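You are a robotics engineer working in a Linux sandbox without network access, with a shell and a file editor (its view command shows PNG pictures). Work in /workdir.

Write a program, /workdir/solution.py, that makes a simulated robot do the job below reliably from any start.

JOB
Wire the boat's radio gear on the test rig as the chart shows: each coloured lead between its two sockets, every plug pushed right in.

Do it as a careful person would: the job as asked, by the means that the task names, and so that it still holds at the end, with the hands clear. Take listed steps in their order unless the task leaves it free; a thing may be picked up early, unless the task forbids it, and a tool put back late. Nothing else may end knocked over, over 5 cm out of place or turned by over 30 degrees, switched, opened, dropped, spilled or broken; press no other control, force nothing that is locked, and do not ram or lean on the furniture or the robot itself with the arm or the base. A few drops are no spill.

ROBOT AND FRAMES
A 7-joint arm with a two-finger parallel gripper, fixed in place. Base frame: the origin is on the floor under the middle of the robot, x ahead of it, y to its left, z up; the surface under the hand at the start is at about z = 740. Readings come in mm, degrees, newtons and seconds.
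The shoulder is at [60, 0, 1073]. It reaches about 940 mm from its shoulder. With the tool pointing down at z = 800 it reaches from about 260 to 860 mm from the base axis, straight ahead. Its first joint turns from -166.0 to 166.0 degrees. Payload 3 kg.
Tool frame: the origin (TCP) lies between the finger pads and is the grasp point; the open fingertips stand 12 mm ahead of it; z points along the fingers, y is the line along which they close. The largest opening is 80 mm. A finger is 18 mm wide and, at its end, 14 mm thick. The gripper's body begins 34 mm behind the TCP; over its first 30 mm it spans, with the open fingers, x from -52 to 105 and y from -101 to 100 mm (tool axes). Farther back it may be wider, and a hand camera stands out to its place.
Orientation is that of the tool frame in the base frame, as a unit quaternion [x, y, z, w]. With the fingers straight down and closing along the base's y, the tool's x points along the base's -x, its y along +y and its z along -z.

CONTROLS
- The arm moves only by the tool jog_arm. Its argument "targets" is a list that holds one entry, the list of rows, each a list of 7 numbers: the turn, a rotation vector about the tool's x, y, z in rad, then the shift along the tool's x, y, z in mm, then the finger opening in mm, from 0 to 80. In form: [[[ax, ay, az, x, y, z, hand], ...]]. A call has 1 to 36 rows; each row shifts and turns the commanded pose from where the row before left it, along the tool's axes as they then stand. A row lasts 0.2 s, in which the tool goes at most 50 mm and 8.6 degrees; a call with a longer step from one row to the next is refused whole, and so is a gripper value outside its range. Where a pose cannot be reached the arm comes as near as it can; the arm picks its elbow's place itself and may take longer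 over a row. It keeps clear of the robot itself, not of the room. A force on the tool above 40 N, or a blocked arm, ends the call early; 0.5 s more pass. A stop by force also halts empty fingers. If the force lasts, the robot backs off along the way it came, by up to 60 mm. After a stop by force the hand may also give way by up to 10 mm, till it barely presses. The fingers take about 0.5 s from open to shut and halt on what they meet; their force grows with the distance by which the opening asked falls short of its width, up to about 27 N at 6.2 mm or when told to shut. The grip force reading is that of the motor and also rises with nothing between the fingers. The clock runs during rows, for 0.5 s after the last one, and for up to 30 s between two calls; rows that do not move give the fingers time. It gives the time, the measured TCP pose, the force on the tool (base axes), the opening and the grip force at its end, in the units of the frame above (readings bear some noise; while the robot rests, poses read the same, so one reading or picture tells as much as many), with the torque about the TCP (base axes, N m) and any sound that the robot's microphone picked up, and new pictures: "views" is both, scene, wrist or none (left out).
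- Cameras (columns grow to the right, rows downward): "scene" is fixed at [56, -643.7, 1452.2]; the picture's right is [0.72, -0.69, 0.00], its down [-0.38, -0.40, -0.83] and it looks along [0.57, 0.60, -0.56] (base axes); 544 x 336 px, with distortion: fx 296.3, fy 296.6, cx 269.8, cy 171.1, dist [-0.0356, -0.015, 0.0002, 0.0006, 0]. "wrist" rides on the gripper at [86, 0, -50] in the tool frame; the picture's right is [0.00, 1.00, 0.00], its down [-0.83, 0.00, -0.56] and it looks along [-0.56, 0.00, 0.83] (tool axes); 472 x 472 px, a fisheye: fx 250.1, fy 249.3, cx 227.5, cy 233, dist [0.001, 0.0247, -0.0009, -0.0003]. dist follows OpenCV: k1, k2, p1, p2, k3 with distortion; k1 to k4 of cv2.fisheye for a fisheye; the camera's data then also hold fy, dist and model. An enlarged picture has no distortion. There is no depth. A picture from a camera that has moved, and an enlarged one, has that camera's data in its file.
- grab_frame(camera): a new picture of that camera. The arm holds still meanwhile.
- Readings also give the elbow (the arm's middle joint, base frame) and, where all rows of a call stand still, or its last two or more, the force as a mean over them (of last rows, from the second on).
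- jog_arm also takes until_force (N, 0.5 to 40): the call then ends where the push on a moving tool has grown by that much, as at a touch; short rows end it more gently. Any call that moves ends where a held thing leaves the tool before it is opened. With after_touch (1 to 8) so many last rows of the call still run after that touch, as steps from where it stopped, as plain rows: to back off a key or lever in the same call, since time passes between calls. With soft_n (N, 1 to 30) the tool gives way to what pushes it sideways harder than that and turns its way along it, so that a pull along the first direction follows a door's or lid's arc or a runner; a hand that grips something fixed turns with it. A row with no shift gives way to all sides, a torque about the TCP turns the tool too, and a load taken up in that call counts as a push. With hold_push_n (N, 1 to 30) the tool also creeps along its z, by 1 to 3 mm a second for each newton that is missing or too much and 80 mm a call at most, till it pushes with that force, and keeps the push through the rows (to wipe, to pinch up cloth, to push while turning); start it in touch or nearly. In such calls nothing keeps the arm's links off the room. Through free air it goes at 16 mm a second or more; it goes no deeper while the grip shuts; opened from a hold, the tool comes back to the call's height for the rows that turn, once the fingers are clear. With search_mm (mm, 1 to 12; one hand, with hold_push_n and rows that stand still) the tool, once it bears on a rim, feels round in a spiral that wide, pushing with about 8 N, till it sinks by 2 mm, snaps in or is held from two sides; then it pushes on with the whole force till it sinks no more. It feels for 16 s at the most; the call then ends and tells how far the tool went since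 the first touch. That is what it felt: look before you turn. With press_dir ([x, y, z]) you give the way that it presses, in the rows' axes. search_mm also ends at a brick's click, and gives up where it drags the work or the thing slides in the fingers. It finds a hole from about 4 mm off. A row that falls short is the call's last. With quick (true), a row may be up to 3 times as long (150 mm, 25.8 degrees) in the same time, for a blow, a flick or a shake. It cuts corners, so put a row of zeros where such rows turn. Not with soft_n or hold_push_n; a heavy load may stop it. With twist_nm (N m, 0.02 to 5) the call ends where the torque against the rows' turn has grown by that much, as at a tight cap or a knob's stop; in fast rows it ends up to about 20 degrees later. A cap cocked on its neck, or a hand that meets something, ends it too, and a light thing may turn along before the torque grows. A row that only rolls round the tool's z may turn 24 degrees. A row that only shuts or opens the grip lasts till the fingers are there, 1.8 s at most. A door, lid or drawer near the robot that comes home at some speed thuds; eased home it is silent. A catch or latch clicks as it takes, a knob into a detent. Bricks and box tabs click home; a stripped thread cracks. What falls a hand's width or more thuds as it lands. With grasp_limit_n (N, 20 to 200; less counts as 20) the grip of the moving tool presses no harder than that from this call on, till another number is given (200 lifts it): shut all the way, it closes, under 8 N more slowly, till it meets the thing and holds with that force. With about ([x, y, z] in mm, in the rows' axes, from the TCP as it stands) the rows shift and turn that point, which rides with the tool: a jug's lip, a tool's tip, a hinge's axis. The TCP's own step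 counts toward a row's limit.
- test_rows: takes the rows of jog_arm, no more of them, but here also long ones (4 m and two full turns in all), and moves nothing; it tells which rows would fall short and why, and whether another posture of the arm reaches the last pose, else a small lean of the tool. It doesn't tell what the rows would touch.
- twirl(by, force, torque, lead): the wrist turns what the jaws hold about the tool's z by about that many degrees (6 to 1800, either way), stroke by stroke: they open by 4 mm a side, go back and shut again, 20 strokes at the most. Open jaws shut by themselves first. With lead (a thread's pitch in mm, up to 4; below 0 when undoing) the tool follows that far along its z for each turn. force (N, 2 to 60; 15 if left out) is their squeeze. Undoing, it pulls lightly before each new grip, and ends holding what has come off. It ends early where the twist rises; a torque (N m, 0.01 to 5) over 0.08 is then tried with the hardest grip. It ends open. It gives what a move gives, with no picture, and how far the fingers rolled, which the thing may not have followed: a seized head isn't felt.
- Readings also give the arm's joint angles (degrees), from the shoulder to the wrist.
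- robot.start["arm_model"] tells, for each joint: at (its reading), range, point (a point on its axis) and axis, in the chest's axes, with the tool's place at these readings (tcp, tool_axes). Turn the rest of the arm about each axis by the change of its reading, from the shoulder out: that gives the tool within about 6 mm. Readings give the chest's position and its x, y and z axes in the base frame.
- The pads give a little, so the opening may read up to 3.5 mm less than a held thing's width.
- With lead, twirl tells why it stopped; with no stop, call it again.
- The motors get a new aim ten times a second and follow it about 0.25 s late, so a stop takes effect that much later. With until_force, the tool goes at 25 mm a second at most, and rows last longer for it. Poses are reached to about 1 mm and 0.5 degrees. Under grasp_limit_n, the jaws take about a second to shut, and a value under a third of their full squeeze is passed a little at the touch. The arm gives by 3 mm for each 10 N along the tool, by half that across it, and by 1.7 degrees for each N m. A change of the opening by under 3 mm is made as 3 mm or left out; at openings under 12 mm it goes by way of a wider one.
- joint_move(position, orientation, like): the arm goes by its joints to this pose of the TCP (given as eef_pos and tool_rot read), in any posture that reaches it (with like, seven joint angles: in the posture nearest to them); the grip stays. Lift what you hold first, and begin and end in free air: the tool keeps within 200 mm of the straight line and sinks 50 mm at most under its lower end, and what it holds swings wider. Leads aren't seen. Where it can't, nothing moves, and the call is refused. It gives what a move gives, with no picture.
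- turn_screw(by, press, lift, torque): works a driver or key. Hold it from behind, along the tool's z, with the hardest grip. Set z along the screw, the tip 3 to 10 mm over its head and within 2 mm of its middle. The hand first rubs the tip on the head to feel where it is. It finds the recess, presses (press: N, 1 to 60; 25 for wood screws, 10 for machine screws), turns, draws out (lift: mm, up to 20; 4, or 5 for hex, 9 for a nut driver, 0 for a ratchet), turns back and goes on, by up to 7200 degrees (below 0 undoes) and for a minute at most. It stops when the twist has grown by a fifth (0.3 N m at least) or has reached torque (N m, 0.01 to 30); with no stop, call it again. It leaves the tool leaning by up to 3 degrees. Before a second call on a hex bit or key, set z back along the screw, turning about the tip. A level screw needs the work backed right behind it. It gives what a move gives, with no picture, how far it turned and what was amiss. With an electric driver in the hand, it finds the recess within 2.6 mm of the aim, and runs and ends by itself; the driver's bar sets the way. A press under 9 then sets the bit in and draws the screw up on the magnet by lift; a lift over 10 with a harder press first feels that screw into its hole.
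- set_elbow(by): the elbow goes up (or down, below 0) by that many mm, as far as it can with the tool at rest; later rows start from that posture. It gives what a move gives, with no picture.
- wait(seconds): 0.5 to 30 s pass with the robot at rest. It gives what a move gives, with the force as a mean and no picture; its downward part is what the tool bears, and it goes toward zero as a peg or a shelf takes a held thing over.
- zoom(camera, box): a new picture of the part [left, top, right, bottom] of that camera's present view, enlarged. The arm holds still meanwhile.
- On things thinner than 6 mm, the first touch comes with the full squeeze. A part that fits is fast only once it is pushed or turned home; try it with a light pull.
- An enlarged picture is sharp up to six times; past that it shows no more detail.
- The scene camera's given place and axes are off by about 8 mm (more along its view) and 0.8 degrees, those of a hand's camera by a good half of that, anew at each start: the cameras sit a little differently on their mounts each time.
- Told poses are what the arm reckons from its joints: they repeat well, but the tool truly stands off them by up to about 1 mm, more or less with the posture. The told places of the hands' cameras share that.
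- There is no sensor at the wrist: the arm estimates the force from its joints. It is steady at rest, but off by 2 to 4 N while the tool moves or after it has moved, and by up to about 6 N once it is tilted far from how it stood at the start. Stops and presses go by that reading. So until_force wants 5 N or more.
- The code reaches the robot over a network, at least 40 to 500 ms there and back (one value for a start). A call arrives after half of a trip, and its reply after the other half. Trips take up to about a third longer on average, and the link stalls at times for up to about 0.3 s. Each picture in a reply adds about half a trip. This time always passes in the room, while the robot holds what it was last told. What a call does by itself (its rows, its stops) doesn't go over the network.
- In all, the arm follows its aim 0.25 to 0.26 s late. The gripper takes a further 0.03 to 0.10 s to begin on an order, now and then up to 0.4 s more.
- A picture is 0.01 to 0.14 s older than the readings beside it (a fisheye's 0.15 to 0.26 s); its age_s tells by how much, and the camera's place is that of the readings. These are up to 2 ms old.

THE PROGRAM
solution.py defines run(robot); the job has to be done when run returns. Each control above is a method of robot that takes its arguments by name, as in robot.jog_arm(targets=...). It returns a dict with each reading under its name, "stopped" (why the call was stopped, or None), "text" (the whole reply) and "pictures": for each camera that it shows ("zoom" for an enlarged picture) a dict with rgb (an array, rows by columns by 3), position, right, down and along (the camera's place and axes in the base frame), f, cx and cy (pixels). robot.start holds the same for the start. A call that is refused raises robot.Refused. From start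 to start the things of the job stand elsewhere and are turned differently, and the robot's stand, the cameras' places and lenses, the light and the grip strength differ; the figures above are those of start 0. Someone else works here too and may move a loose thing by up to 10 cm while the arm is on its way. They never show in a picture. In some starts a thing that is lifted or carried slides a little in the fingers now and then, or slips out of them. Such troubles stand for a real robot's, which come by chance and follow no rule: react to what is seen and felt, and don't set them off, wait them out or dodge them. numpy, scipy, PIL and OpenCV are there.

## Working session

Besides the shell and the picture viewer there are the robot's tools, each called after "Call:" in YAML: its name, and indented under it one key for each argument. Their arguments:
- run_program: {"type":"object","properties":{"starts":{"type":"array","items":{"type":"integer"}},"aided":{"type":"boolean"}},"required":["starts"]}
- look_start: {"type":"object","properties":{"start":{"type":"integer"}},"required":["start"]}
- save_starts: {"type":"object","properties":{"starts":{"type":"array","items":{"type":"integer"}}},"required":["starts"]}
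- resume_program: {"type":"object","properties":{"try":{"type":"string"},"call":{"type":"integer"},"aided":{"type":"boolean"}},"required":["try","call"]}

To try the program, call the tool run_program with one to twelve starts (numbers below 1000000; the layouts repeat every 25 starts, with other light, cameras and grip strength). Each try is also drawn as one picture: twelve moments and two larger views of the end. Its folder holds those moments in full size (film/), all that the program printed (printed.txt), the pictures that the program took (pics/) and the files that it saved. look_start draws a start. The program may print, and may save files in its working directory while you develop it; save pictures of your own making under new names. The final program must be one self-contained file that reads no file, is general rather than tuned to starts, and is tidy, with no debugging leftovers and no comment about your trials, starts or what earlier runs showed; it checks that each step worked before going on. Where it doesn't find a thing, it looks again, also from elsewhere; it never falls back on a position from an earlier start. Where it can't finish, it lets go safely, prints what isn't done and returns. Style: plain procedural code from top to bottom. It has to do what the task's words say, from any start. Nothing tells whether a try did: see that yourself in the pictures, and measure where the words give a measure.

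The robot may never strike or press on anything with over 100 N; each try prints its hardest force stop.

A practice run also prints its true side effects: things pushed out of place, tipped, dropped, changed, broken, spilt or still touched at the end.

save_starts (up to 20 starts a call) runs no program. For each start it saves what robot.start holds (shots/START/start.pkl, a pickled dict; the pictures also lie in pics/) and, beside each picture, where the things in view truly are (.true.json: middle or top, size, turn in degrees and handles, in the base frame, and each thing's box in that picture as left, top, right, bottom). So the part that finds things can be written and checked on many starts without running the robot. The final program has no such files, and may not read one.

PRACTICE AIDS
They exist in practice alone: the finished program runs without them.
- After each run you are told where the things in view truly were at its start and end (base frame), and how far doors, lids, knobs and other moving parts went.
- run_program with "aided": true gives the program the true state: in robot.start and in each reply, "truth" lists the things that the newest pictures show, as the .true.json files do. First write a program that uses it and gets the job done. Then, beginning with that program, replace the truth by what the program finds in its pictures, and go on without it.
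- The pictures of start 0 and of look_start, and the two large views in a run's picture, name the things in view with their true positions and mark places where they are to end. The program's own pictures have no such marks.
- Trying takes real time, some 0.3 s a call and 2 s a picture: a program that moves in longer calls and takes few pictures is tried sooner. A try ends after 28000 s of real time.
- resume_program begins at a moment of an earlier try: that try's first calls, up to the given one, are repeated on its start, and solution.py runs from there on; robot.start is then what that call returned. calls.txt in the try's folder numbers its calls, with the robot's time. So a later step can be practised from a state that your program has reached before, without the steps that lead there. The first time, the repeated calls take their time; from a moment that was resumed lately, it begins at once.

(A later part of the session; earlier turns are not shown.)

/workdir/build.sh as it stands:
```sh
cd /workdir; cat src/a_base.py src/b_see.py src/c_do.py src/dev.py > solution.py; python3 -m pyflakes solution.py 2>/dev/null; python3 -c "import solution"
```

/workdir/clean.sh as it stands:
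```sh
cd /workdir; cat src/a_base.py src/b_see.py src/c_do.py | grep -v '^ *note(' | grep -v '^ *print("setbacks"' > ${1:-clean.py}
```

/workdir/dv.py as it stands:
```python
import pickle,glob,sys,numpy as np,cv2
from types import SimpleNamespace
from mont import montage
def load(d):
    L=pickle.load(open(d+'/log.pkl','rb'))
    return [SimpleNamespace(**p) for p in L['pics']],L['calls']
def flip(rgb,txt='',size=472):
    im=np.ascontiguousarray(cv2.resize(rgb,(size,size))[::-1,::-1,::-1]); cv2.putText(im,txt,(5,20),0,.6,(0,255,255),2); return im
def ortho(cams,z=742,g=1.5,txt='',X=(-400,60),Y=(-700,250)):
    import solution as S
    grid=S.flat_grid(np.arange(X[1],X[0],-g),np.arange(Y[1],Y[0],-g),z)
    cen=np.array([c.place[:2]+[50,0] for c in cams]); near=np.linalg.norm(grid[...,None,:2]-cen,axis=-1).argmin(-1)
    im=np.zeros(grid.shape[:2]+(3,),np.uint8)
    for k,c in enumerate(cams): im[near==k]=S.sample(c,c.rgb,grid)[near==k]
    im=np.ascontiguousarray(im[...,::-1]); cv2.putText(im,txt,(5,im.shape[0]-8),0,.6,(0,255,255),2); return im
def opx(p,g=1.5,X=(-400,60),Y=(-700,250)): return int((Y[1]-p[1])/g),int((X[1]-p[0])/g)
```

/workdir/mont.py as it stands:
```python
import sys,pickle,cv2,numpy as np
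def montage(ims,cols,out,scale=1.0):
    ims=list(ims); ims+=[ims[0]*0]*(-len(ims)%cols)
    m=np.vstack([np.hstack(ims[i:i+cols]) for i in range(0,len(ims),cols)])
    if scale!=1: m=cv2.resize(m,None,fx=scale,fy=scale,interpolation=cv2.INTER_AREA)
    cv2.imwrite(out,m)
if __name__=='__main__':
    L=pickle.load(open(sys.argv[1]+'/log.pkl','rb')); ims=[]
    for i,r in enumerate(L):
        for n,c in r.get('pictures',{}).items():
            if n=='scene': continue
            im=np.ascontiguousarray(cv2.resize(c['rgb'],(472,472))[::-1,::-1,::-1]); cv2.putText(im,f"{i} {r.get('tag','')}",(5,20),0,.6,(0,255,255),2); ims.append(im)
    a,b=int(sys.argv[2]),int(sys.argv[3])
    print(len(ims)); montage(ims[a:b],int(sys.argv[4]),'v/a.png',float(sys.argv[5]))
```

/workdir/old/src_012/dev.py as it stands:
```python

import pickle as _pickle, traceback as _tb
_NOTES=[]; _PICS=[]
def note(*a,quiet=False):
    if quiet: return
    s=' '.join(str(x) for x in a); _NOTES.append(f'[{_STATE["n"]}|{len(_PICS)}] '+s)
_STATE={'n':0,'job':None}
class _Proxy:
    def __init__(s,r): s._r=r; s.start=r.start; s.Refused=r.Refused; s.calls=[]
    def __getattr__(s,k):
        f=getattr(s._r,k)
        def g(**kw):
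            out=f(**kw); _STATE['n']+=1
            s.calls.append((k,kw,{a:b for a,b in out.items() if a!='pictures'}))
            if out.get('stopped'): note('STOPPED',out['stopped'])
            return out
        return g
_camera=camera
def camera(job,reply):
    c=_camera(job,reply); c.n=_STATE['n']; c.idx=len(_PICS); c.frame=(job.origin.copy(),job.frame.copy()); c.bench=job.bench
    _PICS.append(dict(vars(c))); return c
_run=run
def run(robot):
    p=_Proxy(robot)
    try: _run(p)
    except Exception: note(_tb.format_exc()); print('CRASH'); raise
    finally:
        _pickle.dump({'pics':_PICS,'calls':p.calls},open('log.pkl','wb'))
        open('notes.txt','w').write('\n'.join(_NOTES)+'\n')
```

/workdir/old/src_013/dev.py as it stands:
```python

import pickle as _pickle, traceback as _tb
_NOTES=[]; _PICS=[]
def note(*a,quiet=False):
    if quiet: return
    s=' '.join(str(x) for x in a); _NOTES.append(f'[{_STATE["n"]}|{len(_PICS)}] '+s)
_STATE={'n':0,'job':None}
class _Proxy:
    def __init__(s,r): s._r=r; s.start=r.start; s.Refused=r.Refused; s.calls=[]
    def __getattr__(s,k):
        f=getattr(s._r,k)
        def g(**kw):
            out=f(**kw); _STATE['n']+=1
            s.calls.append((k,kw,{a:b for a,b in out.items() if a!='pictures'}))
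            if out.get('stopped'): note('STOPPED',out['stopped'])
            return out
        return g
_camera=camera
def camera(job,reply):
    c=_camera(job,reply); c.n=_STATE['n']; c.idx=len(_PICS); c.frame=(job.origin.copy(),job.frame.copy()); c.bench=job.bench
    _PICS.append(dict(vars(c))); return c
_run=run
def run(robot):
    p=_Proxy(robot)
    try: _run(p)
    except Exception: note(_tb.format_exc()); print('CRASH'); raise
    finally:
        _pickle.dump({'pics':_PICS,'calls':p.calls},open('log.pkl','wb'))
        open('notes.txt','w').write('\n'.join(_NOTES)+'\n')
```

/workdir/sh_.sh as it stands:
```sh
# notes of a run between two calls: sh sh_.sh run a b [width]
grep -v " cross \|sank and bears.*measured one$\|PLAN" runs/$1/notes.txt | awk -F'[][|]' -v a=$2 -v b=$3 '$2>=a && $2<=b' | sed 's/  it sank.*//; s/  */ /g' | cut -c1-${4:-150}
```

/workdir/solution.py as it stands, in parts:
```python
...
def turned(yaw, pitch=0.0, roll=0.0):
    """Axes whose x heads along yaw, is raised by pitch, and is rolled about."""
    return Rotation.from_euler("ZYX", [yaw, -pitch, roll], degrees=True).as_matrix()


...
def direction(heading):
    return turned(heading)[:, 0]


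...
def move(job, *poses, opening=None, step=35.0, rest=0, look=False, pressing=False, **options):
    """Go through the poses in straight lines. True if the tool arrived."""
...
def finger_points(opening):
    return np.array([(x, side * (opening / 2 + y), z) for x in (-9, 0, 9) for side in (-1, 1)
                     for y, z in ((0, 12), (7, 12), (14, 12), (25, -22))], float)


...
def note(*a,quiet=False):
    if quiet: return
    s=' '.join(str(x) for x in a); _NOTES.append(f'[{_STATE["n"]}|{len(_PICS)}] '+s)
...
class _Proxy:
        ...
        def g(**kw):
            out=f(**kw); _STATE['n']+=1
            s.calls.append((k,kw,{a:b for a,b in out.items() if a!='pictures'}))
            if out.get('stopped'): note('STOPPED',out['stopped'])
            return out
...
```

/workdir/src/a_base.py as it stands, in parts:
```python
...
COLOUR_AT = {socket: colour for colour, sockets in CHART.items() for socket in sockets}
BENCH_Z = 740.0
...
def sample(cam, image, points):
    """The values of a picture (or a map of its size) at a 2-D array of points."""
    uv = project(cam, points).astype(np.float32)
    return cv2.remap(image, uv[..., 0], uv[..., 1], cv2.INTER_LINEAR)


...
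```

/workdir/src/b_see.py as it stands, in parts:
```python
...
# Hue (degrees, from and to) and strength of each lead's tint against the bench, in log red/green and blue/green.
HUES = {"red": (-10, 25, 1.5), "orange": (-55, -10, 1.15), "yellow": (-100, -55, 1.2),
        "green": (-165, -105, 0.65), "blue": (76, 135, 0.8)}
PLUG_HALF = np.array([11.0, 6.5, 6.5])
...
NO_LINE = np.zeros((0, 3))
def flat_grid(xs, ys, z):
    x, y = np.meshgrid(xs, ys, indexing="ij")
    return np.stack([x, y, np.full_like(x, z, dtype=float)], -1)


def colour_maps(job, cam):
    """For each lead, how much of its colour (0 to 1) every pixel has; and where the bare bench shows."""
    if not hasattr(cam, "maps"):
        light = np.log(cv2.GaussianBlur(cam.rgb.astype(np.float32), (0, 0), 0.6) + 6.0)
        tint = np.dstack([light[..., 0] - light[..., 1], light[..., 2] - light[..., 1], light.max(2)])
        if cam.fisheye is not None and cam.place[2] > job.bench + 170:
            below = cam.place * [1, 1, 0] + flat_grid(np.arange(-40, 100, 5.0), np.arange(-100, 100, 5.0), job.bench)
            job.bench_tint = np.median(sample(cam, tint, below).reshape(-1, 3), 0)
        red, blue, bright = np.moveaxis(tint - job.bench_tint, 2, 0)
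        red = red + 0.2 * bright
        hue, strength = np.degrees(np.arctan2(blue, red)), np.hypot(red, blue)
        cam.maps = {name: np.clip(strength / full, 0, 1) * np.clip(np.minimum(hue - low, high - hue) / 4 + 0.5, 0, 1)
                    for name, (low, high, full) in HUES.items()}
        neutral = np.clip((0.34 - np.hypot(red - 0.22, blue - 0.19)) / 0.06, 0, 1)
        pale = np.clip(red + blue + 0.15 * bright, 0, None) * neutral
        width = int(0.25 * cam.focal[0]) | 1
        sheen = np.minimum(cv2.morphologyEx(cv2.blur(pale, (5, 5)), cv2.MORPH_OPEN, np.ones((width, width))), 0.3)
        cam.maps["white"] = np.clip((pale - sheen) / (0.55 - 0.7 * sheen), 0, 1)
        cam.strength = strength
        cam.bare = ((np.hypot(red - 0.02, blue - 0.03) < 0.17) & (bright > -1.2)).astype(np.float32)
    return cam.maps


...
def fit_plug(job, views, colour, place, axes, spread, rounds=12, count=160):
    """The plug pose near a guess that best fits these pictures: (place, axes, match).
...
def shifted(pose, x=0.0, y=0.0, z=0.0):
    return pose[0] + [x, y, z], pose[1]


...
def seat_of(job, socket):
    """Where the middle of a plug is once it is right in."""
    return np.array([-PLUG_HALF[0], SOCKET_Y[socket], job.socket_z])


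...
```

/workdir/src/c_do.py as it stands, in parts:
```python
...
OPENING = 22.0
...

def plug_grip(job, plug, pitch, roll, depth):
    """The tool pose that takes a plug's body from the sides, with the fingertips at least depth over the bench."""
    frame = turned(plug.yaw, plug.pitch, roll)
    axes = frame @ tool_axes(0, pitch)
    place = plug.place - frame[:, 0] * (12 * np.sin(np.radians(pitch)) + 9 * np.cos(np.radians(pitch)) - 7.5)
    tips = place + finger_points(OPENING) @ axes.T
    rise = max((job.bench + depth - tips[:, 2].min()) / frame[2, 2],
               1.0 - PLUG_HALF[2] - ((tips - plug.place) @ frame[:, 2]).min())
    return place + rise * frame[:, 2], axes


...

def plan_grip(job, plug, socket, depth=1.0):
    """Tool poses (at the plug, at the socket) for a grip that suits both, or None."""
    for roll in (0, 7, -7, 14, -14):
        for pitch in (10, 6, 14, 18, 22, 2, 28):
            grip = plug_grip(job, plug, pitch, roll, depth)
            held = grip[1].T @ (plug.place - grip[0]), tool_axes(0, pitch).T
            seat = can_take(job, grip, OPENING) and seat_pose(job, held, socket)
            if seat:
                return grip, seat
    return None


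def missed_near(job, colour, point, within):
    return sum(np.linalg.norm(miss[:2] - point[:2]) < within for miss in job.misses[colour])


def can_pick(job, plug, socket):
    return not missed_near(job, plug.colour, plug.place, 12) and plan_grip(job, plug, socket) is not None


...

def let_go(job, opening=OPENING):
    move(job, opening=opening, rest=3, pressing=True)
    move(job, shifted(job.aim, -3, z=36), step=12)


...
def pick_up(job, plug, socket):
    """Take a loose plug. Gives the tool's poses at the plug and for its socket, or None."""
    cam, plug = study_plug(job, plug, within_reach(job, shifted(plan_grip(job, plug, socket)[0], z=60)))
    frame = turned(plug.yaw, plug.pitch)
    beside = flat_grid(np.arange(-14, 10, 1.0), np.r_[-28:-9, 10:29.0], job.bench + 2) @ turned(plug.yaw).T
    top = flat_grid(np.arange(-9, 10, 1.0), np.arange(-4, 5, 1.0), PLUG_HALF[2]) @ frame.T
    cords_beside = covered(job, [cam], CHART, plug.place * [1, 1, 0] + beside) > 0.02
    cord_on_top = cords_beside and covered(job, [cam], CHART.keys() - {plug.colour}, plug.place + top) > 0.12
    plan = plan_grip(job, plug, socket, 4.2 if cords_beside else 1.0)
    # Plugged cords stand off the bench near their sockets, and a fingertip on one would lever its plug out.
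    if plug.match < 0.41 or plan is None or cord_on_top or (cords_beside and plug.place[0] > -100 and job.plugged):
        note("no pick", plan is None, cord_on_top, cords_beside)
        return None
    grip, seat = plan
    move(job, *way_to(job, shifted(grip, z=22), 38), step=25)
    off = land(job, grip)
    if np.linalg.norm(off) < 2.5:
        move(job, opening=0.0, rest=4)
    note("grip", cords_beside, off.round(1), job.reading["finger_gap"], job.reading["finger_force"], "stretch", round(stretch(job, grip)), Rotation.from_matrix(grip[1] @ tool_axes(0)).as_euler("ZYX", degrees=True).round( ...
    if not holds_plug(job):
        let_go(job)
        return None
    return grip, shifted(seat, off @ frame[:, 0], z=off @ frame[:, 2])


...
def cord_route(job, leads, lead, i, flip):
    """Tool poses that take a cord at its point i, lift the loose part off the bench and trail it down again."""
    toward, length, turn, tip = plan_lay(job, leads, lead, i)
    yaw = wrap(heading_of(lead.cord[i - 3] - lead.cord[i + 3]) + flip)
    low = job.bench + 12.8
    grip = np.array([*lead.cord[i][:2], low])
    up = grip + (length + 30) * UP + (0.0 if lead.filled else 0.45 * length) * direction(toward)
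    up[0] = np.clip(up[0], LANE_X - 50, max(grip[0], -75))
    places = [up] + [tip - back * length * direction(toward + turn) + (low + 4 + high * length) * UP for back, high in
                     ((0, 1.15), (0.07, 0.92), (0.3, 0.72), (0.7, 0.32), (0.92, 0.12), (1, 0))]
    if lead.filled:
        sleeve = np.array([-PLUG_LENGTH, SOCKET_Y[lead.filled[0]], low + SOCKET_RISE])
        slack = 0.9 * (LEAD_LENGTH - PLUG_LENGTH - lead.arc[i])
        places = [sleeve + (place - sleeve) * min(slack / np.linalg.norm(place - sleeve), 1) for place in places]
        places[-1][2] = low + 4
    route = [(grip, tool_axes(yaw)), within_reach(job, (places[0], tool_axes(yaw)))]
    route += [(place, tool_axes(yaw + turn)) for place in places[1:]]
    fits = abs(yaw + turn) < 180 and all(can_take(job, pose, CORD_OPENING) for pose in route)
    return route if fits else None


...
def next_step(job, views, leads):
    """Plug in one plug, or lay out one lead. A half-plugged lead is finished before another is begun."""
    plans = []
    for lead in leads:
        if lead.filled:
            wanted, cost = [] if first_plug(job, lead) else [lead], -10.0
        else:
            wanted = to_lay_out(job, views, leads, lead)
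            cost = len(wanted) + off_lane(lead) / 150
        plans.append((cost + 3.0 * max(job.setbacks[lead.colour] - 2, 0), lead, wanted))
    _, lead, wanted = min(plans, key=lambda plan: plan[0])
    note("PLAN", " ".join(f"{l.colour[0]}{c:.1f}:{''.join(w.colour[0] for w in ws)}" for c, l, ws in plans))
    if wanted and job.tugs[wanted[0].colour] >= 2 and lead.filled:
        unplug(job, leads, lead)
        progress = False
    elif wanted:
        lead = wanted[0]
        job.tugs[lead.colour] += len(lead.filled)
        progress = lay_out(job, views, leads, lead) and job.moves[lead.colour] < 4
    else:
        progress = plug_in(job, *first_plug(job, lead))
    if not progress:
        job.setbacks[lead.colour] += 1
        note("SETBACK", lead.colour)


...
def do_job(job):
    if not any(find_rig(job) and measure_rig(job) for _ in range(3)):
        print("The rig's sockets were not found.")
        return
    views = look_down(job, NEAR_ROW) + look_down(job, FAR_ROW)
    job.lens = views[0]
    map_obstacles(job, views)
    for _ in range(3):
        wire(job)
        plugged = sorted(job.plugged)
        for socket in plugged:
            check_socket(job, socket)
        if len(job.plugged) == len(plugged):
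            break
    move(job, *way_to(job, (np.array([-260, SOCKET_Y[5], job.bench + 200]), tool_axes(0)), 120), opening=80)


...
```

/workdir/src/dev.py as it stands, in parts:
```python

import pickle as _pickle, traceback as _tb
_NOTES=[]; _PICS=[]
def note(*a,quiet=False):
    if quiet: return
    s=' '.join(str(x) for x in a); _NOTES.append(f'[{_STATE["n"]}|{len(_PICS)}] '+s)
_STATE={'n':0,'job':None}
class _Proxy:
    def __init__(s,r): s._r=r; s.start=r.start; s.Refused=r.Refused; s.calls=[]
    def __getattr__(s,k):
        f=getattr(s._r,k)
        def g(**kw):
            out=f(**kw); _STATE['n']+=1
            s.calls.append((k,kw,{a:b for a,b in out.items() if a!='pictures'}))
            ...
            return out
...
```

```bash
cd /workdir && cat > cs.py <<'EOF'
from dv import *
import solution as S
from scipy.spatial.transform import Rotation
import os
rows=[]
for d in sys.argv[1:]:
    if not os.path.exists(d+'/log.pkl'): continue
    P,C=load(d)
    for k in range(2,len(C)):
        name,kw,o=C[k]
        if name=='jog_arm' and kw['targets'][0][0]==[0.]*7 and len(kw['targets'][0])==4 and 'hold_push_n' not in kw:
            p=C[k-1][2]
            if 'eef_pos' not in p: continue
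            R=Rotation.from_quat(p['tool_rot']).as_matrix(); tips=np.array(p['eef_pos'])+S.finger_points(p['finger_gap'])@R.T
            z=tips[:,2].min()
            if z<746: rows.append((d[5:],k+1,p['finger_gap']<20,z,P[-1].bench,p['contact_force'][2],bool(o['stopped']),o['finger_gap'],o.get('mean force',[0,0,0])[2],np.hypot(*p['eef_pos'][:2])))
pickle.dump(rows,open('cs.pkl','wb'))
for cord in (True,False):
    R=[r for r in rows if r[2]==cord]; z=np.array([r[3] for r in R]); st=np.array([r[6] for r in R]); g=np.array([r[7] for r in R]); f=np.array([r[5] for r in R]); mf=np.array([r[8] for r in R])
    print('cord' if cord else 'plug',len(R))
    for a in np.arange(738.5,744.5,.5):
        m=(z>=a)&(z<a+.5)
        if m.any(): print('  z %.1f n %d stops %d  missed %d  gap %.1f fz %.1f meanfz %.1f'%(a,m.sum(),st[m].sum(),((g[m]<1)&~st[m]).sum(),np.median(g[m]),np.median(f[m]),np.median(mf[m])))
B={}
for r in rows: B.setdefault(r[0],[]).append(r)
for k,v in B.items(): print(k,'bench %.1f'%v[0][4],'stops',sum(r[6] for r in v),'/',len(v),end=' | ')
EOF
python3 cs.py runs/009_* runs/01[0-8]_*
```

```text
cord 388
  z 738.5 n 7 stops 1  missed 1  gap 1.7 fz 1.5 meanfz 1.5
  z 739.0 n 24 stops 3  missed 0  gap 1.7 fz 1.4 meanfz 1.4
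  z 739.5 n 26 stops 1  missed 1  gap 1.9 fz 1.5 meanfz 1.5
  z 740.0 n 69 stops 0  missed 0  gap 2.2 fz 1.3 meanfz 1.1
  z 740.5 n 102 stops 0  missed 1  gap 2.2 fz 0.7 meanfz 0.8
  z 741.0 n 67 stops 0  missed 1  gap 2.2 fz 0.5 meanfz 0.4
  z 741.5 n 52 stops 0  missed 3  gap 2.1 fz 1.2 meanfz 1.2
  z 742.0 n 24 stops 0  missed 0  gap 2.1 fz 1.2 meanfz 1.2
  z 742.5 n 6 stops 0  missed 1  gap 1.9 fz 2.8 meanfz 2.1
  z 743.0 n 3 stops 0  missed 0  gap 2.3 fz 6.5 meanfz 5.9
  z 743.5 n 4 stops 0  missed 1  gap 1.8 fz 3.9 meanfz 4.4
  z 744.0 n 2 stops 0  missed 0  gap 3.0 fz 2.3 meanfz 2.7
plug 438
  z 738.5 n 1 stops 0  missed 0  gap 12.2 fz 2.2 meanfz 1.8
  z 739.0 n 14 stops 0  missed 0  gap 12.2 fz 1.3 meanfz 1.3
  z 739.5 n 9 stops 0  missed 0  gap 12.2 fz 1.1 meanfz 1.1
  z 740.0 n 67 stops 1  missed 0  gap 12.2 fz 1.0 meanfz 1.0
  z 740.5 n 105 stops 0  missed 0  gap 12.3 fz 0.8 meanfz 0.7
  z 741.0 n 147 stops 0  missed 0  gap 12.2 fz 0.7 meanfz 0.7
  z 741.5 n 47 stops 0  missed 0  gap 12.2 fz 0.2 meanfz 0.3
  z 742.0 n 23 stops 0  missed 0  gap 12.2 fz 0.8 meanfz 0.8
  z 742.5 n 11 stops 0  missed 0  gap 12.2 fz 1.4 meanfz 1.4
  z 743.0 n 2 stops 0  missed 0  gap 12.1 fz 1.5 meanfz 1.5
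  z 744.0 n 4 stops 0  missed 0  gap 12.1 fz 0.8 meanfz 0.8
009_start14 bench 739.7 stops 0 / 8 | 010_start0 bench 740.9 stops 0 / 23 | 010_start14 bench 739.4 stops 0 / 22 | 011_start19 bench 740.0 stops 0 / 19 | 011_start2 bench 740.0 stops 0 / 19 | 011_start23 bench 741.0 stops 0 / 60 | 011_start9 bench 740.0 stops 0 / 19 | 012_start10 bench 740.0 stops 0 / 19 | 012_start11 bench 740.4 stops 0 / 17 | 012_start23 bench 740.1 stops 0 / 19 | 012_start4 bench 739.8 stops 0 / 20 | 012_start5 bench 739.5 stops 0 / 19 | 012_start6 bench 741.0 stops 0 / 24 | 013_start26 bench 740.0 stops 0 / 30 | 013_start28 bench 738.6 stops 0 / 38 | 013_start32 bench 740.0 stops 0 / 20 | 013_start33 bench 739.6 stops 0 / 18 | 013_start37 bench 739.8 stops 0 / 19 | 013_start38 bench 740.6 stops 0 / 33 | 013_start40 bench 739.8 stops 0 / 25 | 014_start28 bench 738.7 stops 0 / 14 | 015_start28 bench 739.1 stops 0 / 15 | 016_start41 bench 739.7 stops 0 / 35 | 016_start42 bench 740.0 stops 0 / 39 | 017_start41 bench 739.7 stops 0 / 35 | 017_start42 bench 740.1 stops 0 / 27 | 017_start43 bench 740.0 stops 0 / 32 | 018_start26 bench 740.0 stops 1 / 21 | 018_start28 bench 738.0 stops 4 / 28 | 018_start38 bench 740.0 stops 0 / 20 | 018_start45 bench 739.1 stops 1 / 29 | 018_start46 bench 740.3 stops 0 / 19 | 018_start47 bench 739.8 stops 0 / 21 | 018_start49 bench 740.3 stops 0 / 20 | 
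```

```bash
cd /workdir && cat > gv.py <<'EOF'
from wv3 import *
def gap(job,cam,socket):
    home=S.seat_of(job,socket)
    place,_,match=S.fit_plug(job,[cam],S.COLOUR_AT[socket],home,np.eye(3),[3,1,.1,2,1,6],14,200)
    back=np.arange(-5.,12.,.1)
    under=S.flat_grid(-2*S.PLUG_HALF[0]-back,place[1]+np.arange(-9,9,.2),home[2]-S.PLUG_HALF[2]+.5)
    seen=S.sample(cam,cam.strength,under)
    width=.2*(seen>.5*np.median(seen[:20,30:60])).sum(1)
    return back[0]+.1*(width>10.5).sum(),match,place[0]-home[0]
def one(d):
    P,C=load(d); L=open(d+'/notes.txt').read(); out=[]; T=[]
    for c in P[10:18]:
        if c.fisheye is not None and c.place[2]>c.bench+170:
            job=SimpleNamespace(bench=c.bench); vars(c).pop('maps',None); S.colour_maps(job,c); T.append(job.bench_tint)
    if not T: return out
    T=np.array(T); refs=[T[T[:,1].argmax()],np.median(T,0),np.median(T[np.argsort(T[:,2])[:3]],0)]
    for m in list(re.finditer(r'\|(\d+)\] gap (\d+) (\S+)',L))[-12:]:
        cam=P[int(m[1])-1]; s=int(m[2]); R=[]
        for r in refs:
            job=SimpleNamespace(bench=cam.bench,socket_z=cam.bench+23,bench_tint=r); vars(cam).pop('maps',None); R.append(gap(job,cam,s))
        out.append((d[5:],s,float(m[3]),np.array(R)))
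    return out
if __name__=='__main__':
    O=sum(Pool(2).map(one,sys.argv[1:]),[])
    for col in S.CHART:
        R=np.array([o[3] for o in O if S.COLOUR_AT[o[1]]==col])
        print(col,len(R),'gap mean',R[...,0].mean(0).round(2),'sd',R[...,0].std(0).round(2),'min',R[...,0].min(0).round(1),'max',R[...,0].max(0).round(1),'| match min',R[...,1].min(0).round(2),'dx max',R[...,2].max(0).round(1))
EOF
OMP_NUM_THREADS=1 python3 gv.py runs/018_* runs/017_* runs/013_* runs/012_*
```

```text
red 44 gap mean [0.3 0.3 0.3] sd [0.39 0.39 0.39] min [-0.8 -0.8 -0.8] max [1.4 1.4 1.4] | match min [0.6  0.58 0.57] dx max [0.8 0.8 0.7]
yellow 48 gap mean [0.48 0.47 0.47] sd [0.5  0.51 0.5 ] min [-0.5 -0.5 -0.5] max [2.1 2.2 2.1] | match min [0.69 0.7  0.74] dx max [1.3 1.2 1.1]
white 43 gap mean [-0.27 -0.22 -0.06] sd [0.64 0.54 0.53] min [-1.8 -1.4 -1.5] max [0.8 0.9 0.9] | match min [0.37 0.5  0.57] dx max [ 0.7 -0.  -0. ]
orange 47 gap mean [0.48 0.49 0.5 ] sd [0.27 0.27 0.28] min [-0.1 -0.1 -0.1] max [1.1 1.2 1.2] | match min [0.54 0.59 0.63] dx max [0.7 1.  1. ]
blue 47 gap mean [0.47 0.48 0.49] sd [0.25 0.25 0.25] min [-0.1 -0.1 -0.1] max [1.1 1.1 1.1] | match min [0.65 0.64 0.65] dx max [0.7 0.8 0.7]
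green 47 gap mean [0.49 0.48 0.47] sd [0.36 0.35 0.36] min [-0.4 -0.4 -0.4] max [1.3 1.3 1.3] | match min [0.69 0.7  0.71] dx max [0.5 0.4 0.4]
```

```bash
cd /workdir && python3 - <<'EOF'
import re
b=open('src/b_see.py').read()
old=b[b.index('def colour_maps(job, cam):'):b.index('        red = red + 0.2 * bright')]
new='''def tints(cam):
    """Log red/green, log blue/green and log brightness of every pixel."""
    light = np.log(cv2.GaussianBlur(cam.rgb.astype(np.float32), (0, 0), 0.6) + 6.0)
    return np.dstack([light[..., 0] - light[..., 1], light[..., 2] - light[..., 1], light.max(2)])


def bench_tint(job, cam):
    """The tint of the bench below the camera of a wide picture."""
    below = cam.place * [1, 1, 0] + flat_grid(np.arange(-40, 100, 5.0), np.arange(-100, 100, 5.0), job.bench)
    return np.median(sample(cam, tints(cam), below).reshape(-1, 3), 0)


def colour_maps(job, cam):
    """For each lead, how much of its colour (0 to 1) every pixel has; and where the bare bench shows."""
    if not hasattr(cam, "maps"):
        ground = job.shaded_tint if cam.fisheye is None else bench_tint(job, cam)
        red, blue, bright = np.moveaxis(tints(cam) - ground, 2, 0)
'''
b=b.replace(old,new)
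open('src/b_see.py','w').write(b)
c=open('src/c_do.py').read()
c=c.replace('''    job.lens = views[0]
''','''    job.lens = views[0]
    job.shaded_tint = np.median(sorted((bench_tint(job, cam) for cam in views), key=lambda tint: tint[2])[:3], 0)
''')
c=c.replace('''    rise = max((job.bench + depth - tips[:, 2].min()) / frame[2, 2],''','''    rise = max((lowest_tip(job) + depth - tips[:, 2].min()) / frame[2, 2],''')
c=c.replace('''def plug_grip(job, plug, pitch, roll, depth):
    """The tool pose that takes a plug's body from the sides, with the fingertips at least depth over the bench."""''','''def lowest_tip(job):
    """The least height at which the fingertips can shut without rubbing on the bench."""
    return max(job.bench, BENCH_Z) + 1.2


def plug_grip(job, plug, pitch, roll, depth):
    """The tool pose that takes a plug's body from the sides, with the fingertips raised by at least depth."""''')
c=c.replace('def plan_grip(job, plug, socket, depth=1.0):','def plan_grip(job, plug, socket, depth=0.0):')
c=c.replace('4.2 if cords_beside else 1.0','3.2 if cords_beside else 0.0')
c=c.replace('low = job.bench + 12.8','low = lowest_tip(job) + 12.0')
open('src/c_do.py','w').write(c)
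EOF
for a in "018_start26 205 220" "018_start38 200 216" "018_start47 322 338" "018_start45 280 296"; do sh sh_.sh $a 260 | tail -7; echo; done
```

```text
[210|94] SCENE [4, 6, 7, 8, 10, 11] r79(-146,22,2|0.76)(-145,-30,2|0.75) y79(-207,-199,-11|0.72)(-209,-294,-31|0.69) o79(-212,-325,9|0.68)(-199,-401,8|0.70)
[214|96] close orange 2 [0.7 0.9 0.5] [11. -1. -0.] 9 [0.74, 0.74, 0.47]
[216|96] STOPPED stopped in row 7: the force on the tool changed by as much as was asked; the commanded pose now lies on the row's line, as far along as the tool got
[216|96] grip True [ 0.7 -0. 6.3] 22.2 0.0 stretch 378 [ 11. -11. -0.]
[218|96] SETBACK orange

[201|89] grip False [ 0.1 -0.4 -0.2] 12.4 28.7 stretch 450 [95. -8. 0.]
[203|89] push [-1.5 0.4 0.4] snap 12.2 [7.9, 0.0, 0.5]
[207|90] gap 7 0.7 [-0.3 0.2 0. ] 0.76
[211|94] SCENE [0, 2, 4, 6, 7, 10] y79(-146,106,-25|0.67)(-168,59,-27|0.58) o79(-209,-132,7|0.60)(-199,-213,2|0.71) g79(-208,6,10|0.80)(-201,-43,19|0.77)
[215|96] cord orange 2 [-333. -181. 742.] 91 0.35 1.0 0.0
[215|96] SETBACK orange

[329|140] SCENE [0, 2, 4, 5, 6, 7, 8, 9, 10, 11] y79(-205,-105,-15|0.65)(-199,-139,8|0.58)
[333|142] close yellow 2 [ 0.7 -0. 0.4] [ 7. -2. -1.] 8 [0.76, 0.76, 0.5]
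[335|142] STOPPED stopped in row 9: the force on the tool changed by as much as was asked; the commanded pose now lies on the row's line, as far along as the tool got
[335|142] grip True [0.3 0.5 5.6] 21.9 0.1 stretch 426 [ 7. -12. -0.]
[337|142] SETBACK yellow

[287|128] SCENE [7, 8, 10, 11] r79(-206,116,-1|0.77)(-193,73,14|0.74) y79(-205,-339,-12|0.63)(-203,-422,-18|0.69) w79(-204,-200,-9|0.79)(-198,-275,1|0.76) o79(-210,-449,17|0.69)(-204,-573,-23|0.54)
[291|130] close orange 2 [0.3 0.6 1.1] [16. -1. 3.] 17 [0.75, 0.75, 0.49]
[293|130] STOPPED stopped in row 7: the force on the tool changed by as much as was asked; the commanded pose now lies on the row's line, as far along as the tool got
[293|130] grip True [ 0.2 -0.2 7.6] 22.1 0.4 stretch 511 [ 16. -11. -0.]
[295|130] SETBACK orange
```

```bash
cd /workdir && cat > pv.py <<'EOF'
from dv import *
ims=[]
for a in sys.argv[2:]:
    d,ns=a.split(':'); P,C=load('runs/'+d)
    for n in map(int,ns.split(',')): ims.append(flip(P[n].rgb,f'{d[9:]}:{n}',300))
montage(ims,int(sys.argv[1]),'v/a.png',1)
EOF
python3 pv.py 4 018_start26:94,95 018_start47:140,141 018_start45:128,129 018_start38:94,95
```

```text
(no output)
```

View /workdir/v/a.png

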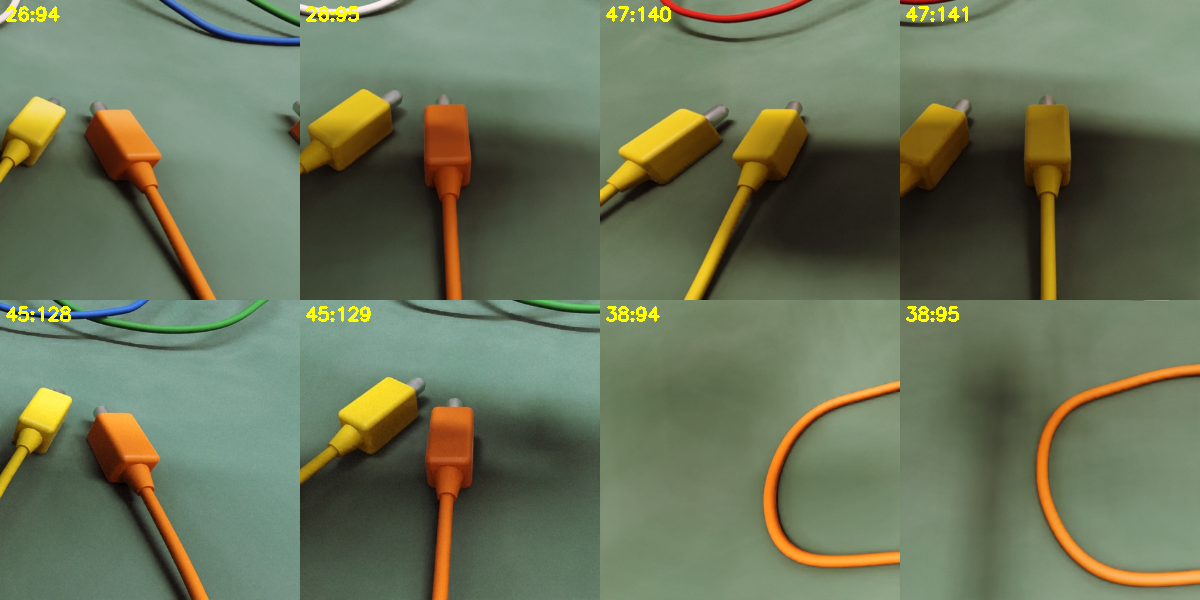

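```bash
cd /workdir && sh build.sh && cat > hv.py <<'EOF'
from wv2 import *
cv2.setNumThreads(1)
def one(d):
    P,C=load(d); L=open(d+'/notes.txt').read(); out=[]
    V=[c for c in P[10:20] if c.fisheye is not None and c.place[2]>c.bench+170][:8]
    job=SimpleNamespace(bench=V[0].bench)
    ref=np.median(sorted((S.bench_tint(job,c) for c in V),key=lambda t:t[2])[:3],0)
    for m in re.finditer(r'\|(\d+)\] (cord|close) (\w+) ',L):
        if m[3] not in('orange','yellow','red'): continue
        cam=P[int(m[1])-1]; h=cam.rgb.shape[0]; t=(S.tints(cam)-ref)[int(h*.4):int(h*.6),int(h*.4):int(h*.6)].reshape(-1,3)
        red=t[:,0]+.2*t[:,2]; hue=np.degrees(np.arctan2(t[:,1],red)); s=np.hypot(red,t[:,1]); k=s>.8
        if k.sum()>100: out.append((d[5:],int(m[1])-1,m[2],m[3],*np.percentile(hue[k],[10,50,90]).round(),np.median(s[k]).round(2),np.median(cam.rgb[int(h*.4):int(h*.6),int(h*.4):int(h*.6)].reshape(-1,3)[k],0)))
    return out
O=sum(Pool(2).map(one,sys.argv[1:]),[])
for col in('red','orange','yellow'):
  for kind in('cord','close'):
    o=sorted([x for x in O if x[3]==col and x[2]==kind],key=lambda x:x[5])
    print(col,kind,len(o),'median hue pct',np.percentile([x[5] for x in o],[0,5,25,50,75,95,100]))
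    for x in o[:2]+o[-2:]: print('    ',*x)
EOF
python3 hv.py runs/018_* runs/017_* runs/013_* runs/012_*
```

```text
red cord 25 median hue pct [3. 3. 3. 3. 4. 4. 4.]
     018_start28 73 cord red 2.0 3.0 5.0 1.95 [142.  20.  19.]
     018_start38 29 cord red 2.0 3.0 4.0 1.94 [189.  29.  23.]
     012_start4 66 cord red 3.0 4.0 5.0 2.01 [130.  17.  15.]
     012_start5 108 cord red 2.0 4.0 4.0 1.96 [196.  32.  28.]
red close 53 median hue pct [4.  4.  5.  5.  6.  6.4 7. ]
     018_start46 29 close red 3.0 4.0 6.0 1.85 [139.  23.  20.]
     018_start46 36 close red 3.0 4.0 5.0 1.89 [146.  24.  20.]
     018_start47 42 close red 4.0 7.0 8.0 1.23 [177.  52.  44.]
     012_start6 131 close red 4.0 7.0 8.0 1.27 [166.  45.  38.]
orange cord 40 median hue pct [-53.  -53.  -51.  -49.  -47.  -41.9 -38. ]
     018_start38 95 cord orange -55.0 -53.0 -41.0 1.47 [227. 117.  22.]
     013_start28 158 cord orange -55.0 -53.0 -42.0 1.45 [203. 108.  24.]
     013_start33 73 cord orange -43.0 -40.0 -24.0 1.52 [150.  61.  15.]
     013_start26 155 cord orange -41.0 -38.0 -28.0 1.32 [143.  59.  18.]
orange close 52 median hue pct [-47.   -43.35 -38.25 -36.   -35.   -33.   -32.  ]
     017_start42 183 close orange -50.0 -47.0 -37.0 1.45 [197.  97.  21.]
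     012_start23 94 close orange -50.0 -47.0 -36.0 1.43 [207.  93.  20.]
     012_start4 54 close orange -37.0 -33.0 -28.0 1.31 [145.  57.  18.]
     012_start23 88 close orange -39.0 -32.0 -26.0 1.27 [140.  50.  15.]
yellow cord 38 median hue pct [-76.   -75.   -74.   -74.   -73.   -43.55 -39.  ]
     013_start40 126 cord yellow -77.0 -76.0 -74.0 1.73 [135. 107.   9.]
     018_start28 67 cord yellow -76.0 -75.0 -69.0 1.66 [157. 128.  17.]
     013_start40 141 cord yellow -74.0 -41.0 -32.0 1.29 [170.  89.  21.]
     013_start40 131 cord yellow -75.0 -39.0 -28.0 1.33 [137.  61.  12.]
yellow close 54 median hue pct [-74.   -73.35 -72.   -71.   -69.   -67.   -63.  ]
     018_start45 188 close yellow -76.0 -74.0 -70.0 1.63 [155. 131.  18.]
     013_start38 167 close yellow -76.0 -74.0 -72.0 1.57 [193. 155.  21.]
     017_start41 155 close yellow -71.0 -66.0 -63.0 1.21 [168. 140.  28.]
     017_start43 190 close yellow -70.0 -63.0 -61.0 1.08 [193. 165.  45.]
```

```bash
cd /workdir && cat > hv2.py <<'EOF'
from wv2 import *
cv2.setNumThreads(1)
bins=np.arange(-100,20,4)
def one(d):
    P,C=load(d)
    V=[c for c in P[10:] if c.fisheye is not None and c.place[2]>c.bench+170][::3][:16]
    job=SimpleNamespace(bench=V[0].bench); H=0
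    for cam in V:
        grid=cam.place*[1,1,0]+S.flat_grid(np.arange(-100,180,1.),np.arange(-110,110,1.),job.bench+2)
        t=S.sample(cam,(S.tints(cam)-S.bench_tint(job,cam)).astype(np.float32),grid)[grid[...,0]<-30]
        red=t[:,0]+.2*t[:,2]; hue=np.degrees(np.arctan2(t[:,1],red)); k=np.hypot(red,t[:,1])>.7
        H=H+np.histogram(hue[k],bins)[0]
    return H
print(' '*12,' '.join('%3d'%b for b in bins[4:20]))
for d,H in zip(sys.argv[1:],Pool(2).map(one,sys.argv[1:])): print(d[5:].ljust(12),' '.join('%3d'%(h/20) for h in H[4:20]))
EOF
python3 hv2.py runs/018_* runs/017_* runs/013_start3[237] runs/012_*
```

```text
             -84 -80 -76 -72 -68 -64 -60 -56 -52 -48 -44 -40 -36 -32 -28 -24
018_start26    0   4 102 169 181   6   0   0   0  11  46  38  59 121 109  42
018_start28    1  12  93 139 146  31   0   0   6  21  53  40  32  16   3   0
018_start38    0   6  64 178 191   6   0   0   1   7  16  39  42   9  11   9
018_start45    0   3  21  56 100  40   0   0   7  39  44  51 108  76  23   7
018_start46    0   0   0  12  50  71   1   0   2  12  17  20  72  85  60  12
018_start47    0   1  70  95 122  75  27   1   0  10  14  44  99  85  10   1
018_start49    0   0  11  21 107  57   0   0   1   7   8  24  71  45  17   9
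017_start41    0   0   0   8  49 101  60  10   0   0   0   3  16  16  32  47
017_start42    0   2  60 116 126  71  10   0   5  25  64  73  67  54   5   0
017_start43    0   0   4  42 103  91   1   0   0   8  34  33  54  99  83  18
013_start32    0   0  56 122 199  99   6   0   0   3   8  53  73  25   2   0
013_start33    0   2  30  62 126  57   4   3   4  14  20  19  28  98  89  42
013_start37    0   1  72 161 206  35   1   0   7  29  25  27  61 127  80  34
012_start10    0   3  65 116 134  42   1   0   0  11  32  62  99 142  79  42
012_start11    0   0   1  23  53  64  11   1   1   2   9  64 124 107  35   9
012_start23    0   4  66 154 183  47   0   0   9  25  25  42  61  32  14   4
012_start4     0   2  60 107 160  71   9   0   9  21  24  53  92  64  17   1
012_start5     0   0   0  23 145 107   0   1  15  17  23  44  69  65  18   0
012_start6     0   0  95 162 193  22   4   1  10  33  44  53  88  79  20   3
```

```bash
cd /workdir && python3 - <<'EOF'
b=open('src/b_see.py').read()
b=b.replace('"orange": (-55, -10, 1.15), "yellow": (-100, -55, 1.2)','"orange": (-57, -10, 1.15), "yellow": (-100, -57, 1.2)')
open('src/b_see.py','w').write(b)
c=open('src/c_do.py').read()
c=c.replace('''def can_pick(job, plug, socket):
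    return not missed_near(job, plug.colour, plug.place, 12) and plan_grip(job, plug, socket) is not None
''','''def crowded(job, plug):
    """True if another plug lies where a finger has to come down beside this one."""
    others = [other.place + np.outer([-9, 0, 9, 15], direction(other.yaw)) for other in job.loose if other is not plug]
    along, aside, _ = abs((np.vstack([NO_LINE] + others) - plug.place) @ turned(plug.yaw)).T
    return ((along < 16) & (aside < OPENING / 2 + 20)).any()


def can_pick(job, plug, socket):
    if missed_near(job, plug.colour, plug.place, 12) or crowded(job, plug):
        return False
    return plan_grip(job, plug, socket) is not None
''')
c=c.replace('''def let_go(job, opening=OPENING):''','''def shut(job):
    """Shut the fingers; if their tips catch on the bench, go on a little higher."""
    move(job, opening=0.0, rest=4)
    if job.reading["stopped"]:
        move(job, shifted(job.aim, z=1.0), rest=4)


def let_go(job, opening=OPENING):''')
c=c.replace('''        move(job, opening=0.0, rest=4)
    note("grip"''','''        shut(job)
    note("grip"''')
c=c.replace('''        move(job, opening=0.0, rest=4)
    note("pinch"''','''        shut(job)
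    note("pinch"''')
c=c.replace('''        move(job, opening=0.0, rest=4)
    return plan[1]''','''        shut(job)
    return plan[1]''')
c=c.replace('''    for lead in leads:
        job.setbacks[lead.colour] += len(lead.cord) < 8
''','''    job.loose = [plug for lead in leads for plug in lead.plugs]
    for lead in leads:
        job.setbacks[lead.colour] += len(lead.cord) < 8
''')
open('src/c_do.py','w').write(c)
EOF
grep -n "opening=0.0\|shut(job)" src/c_do.py; sh build.sh; python3 -c "import solution"; cp solution.py old/sol_019.py
```

```text
74:def shut(job):
76:    move(job, opening=0.0, rest=4)
114:        shut(job)
190:        shut(job)
304:        shut(job)
```

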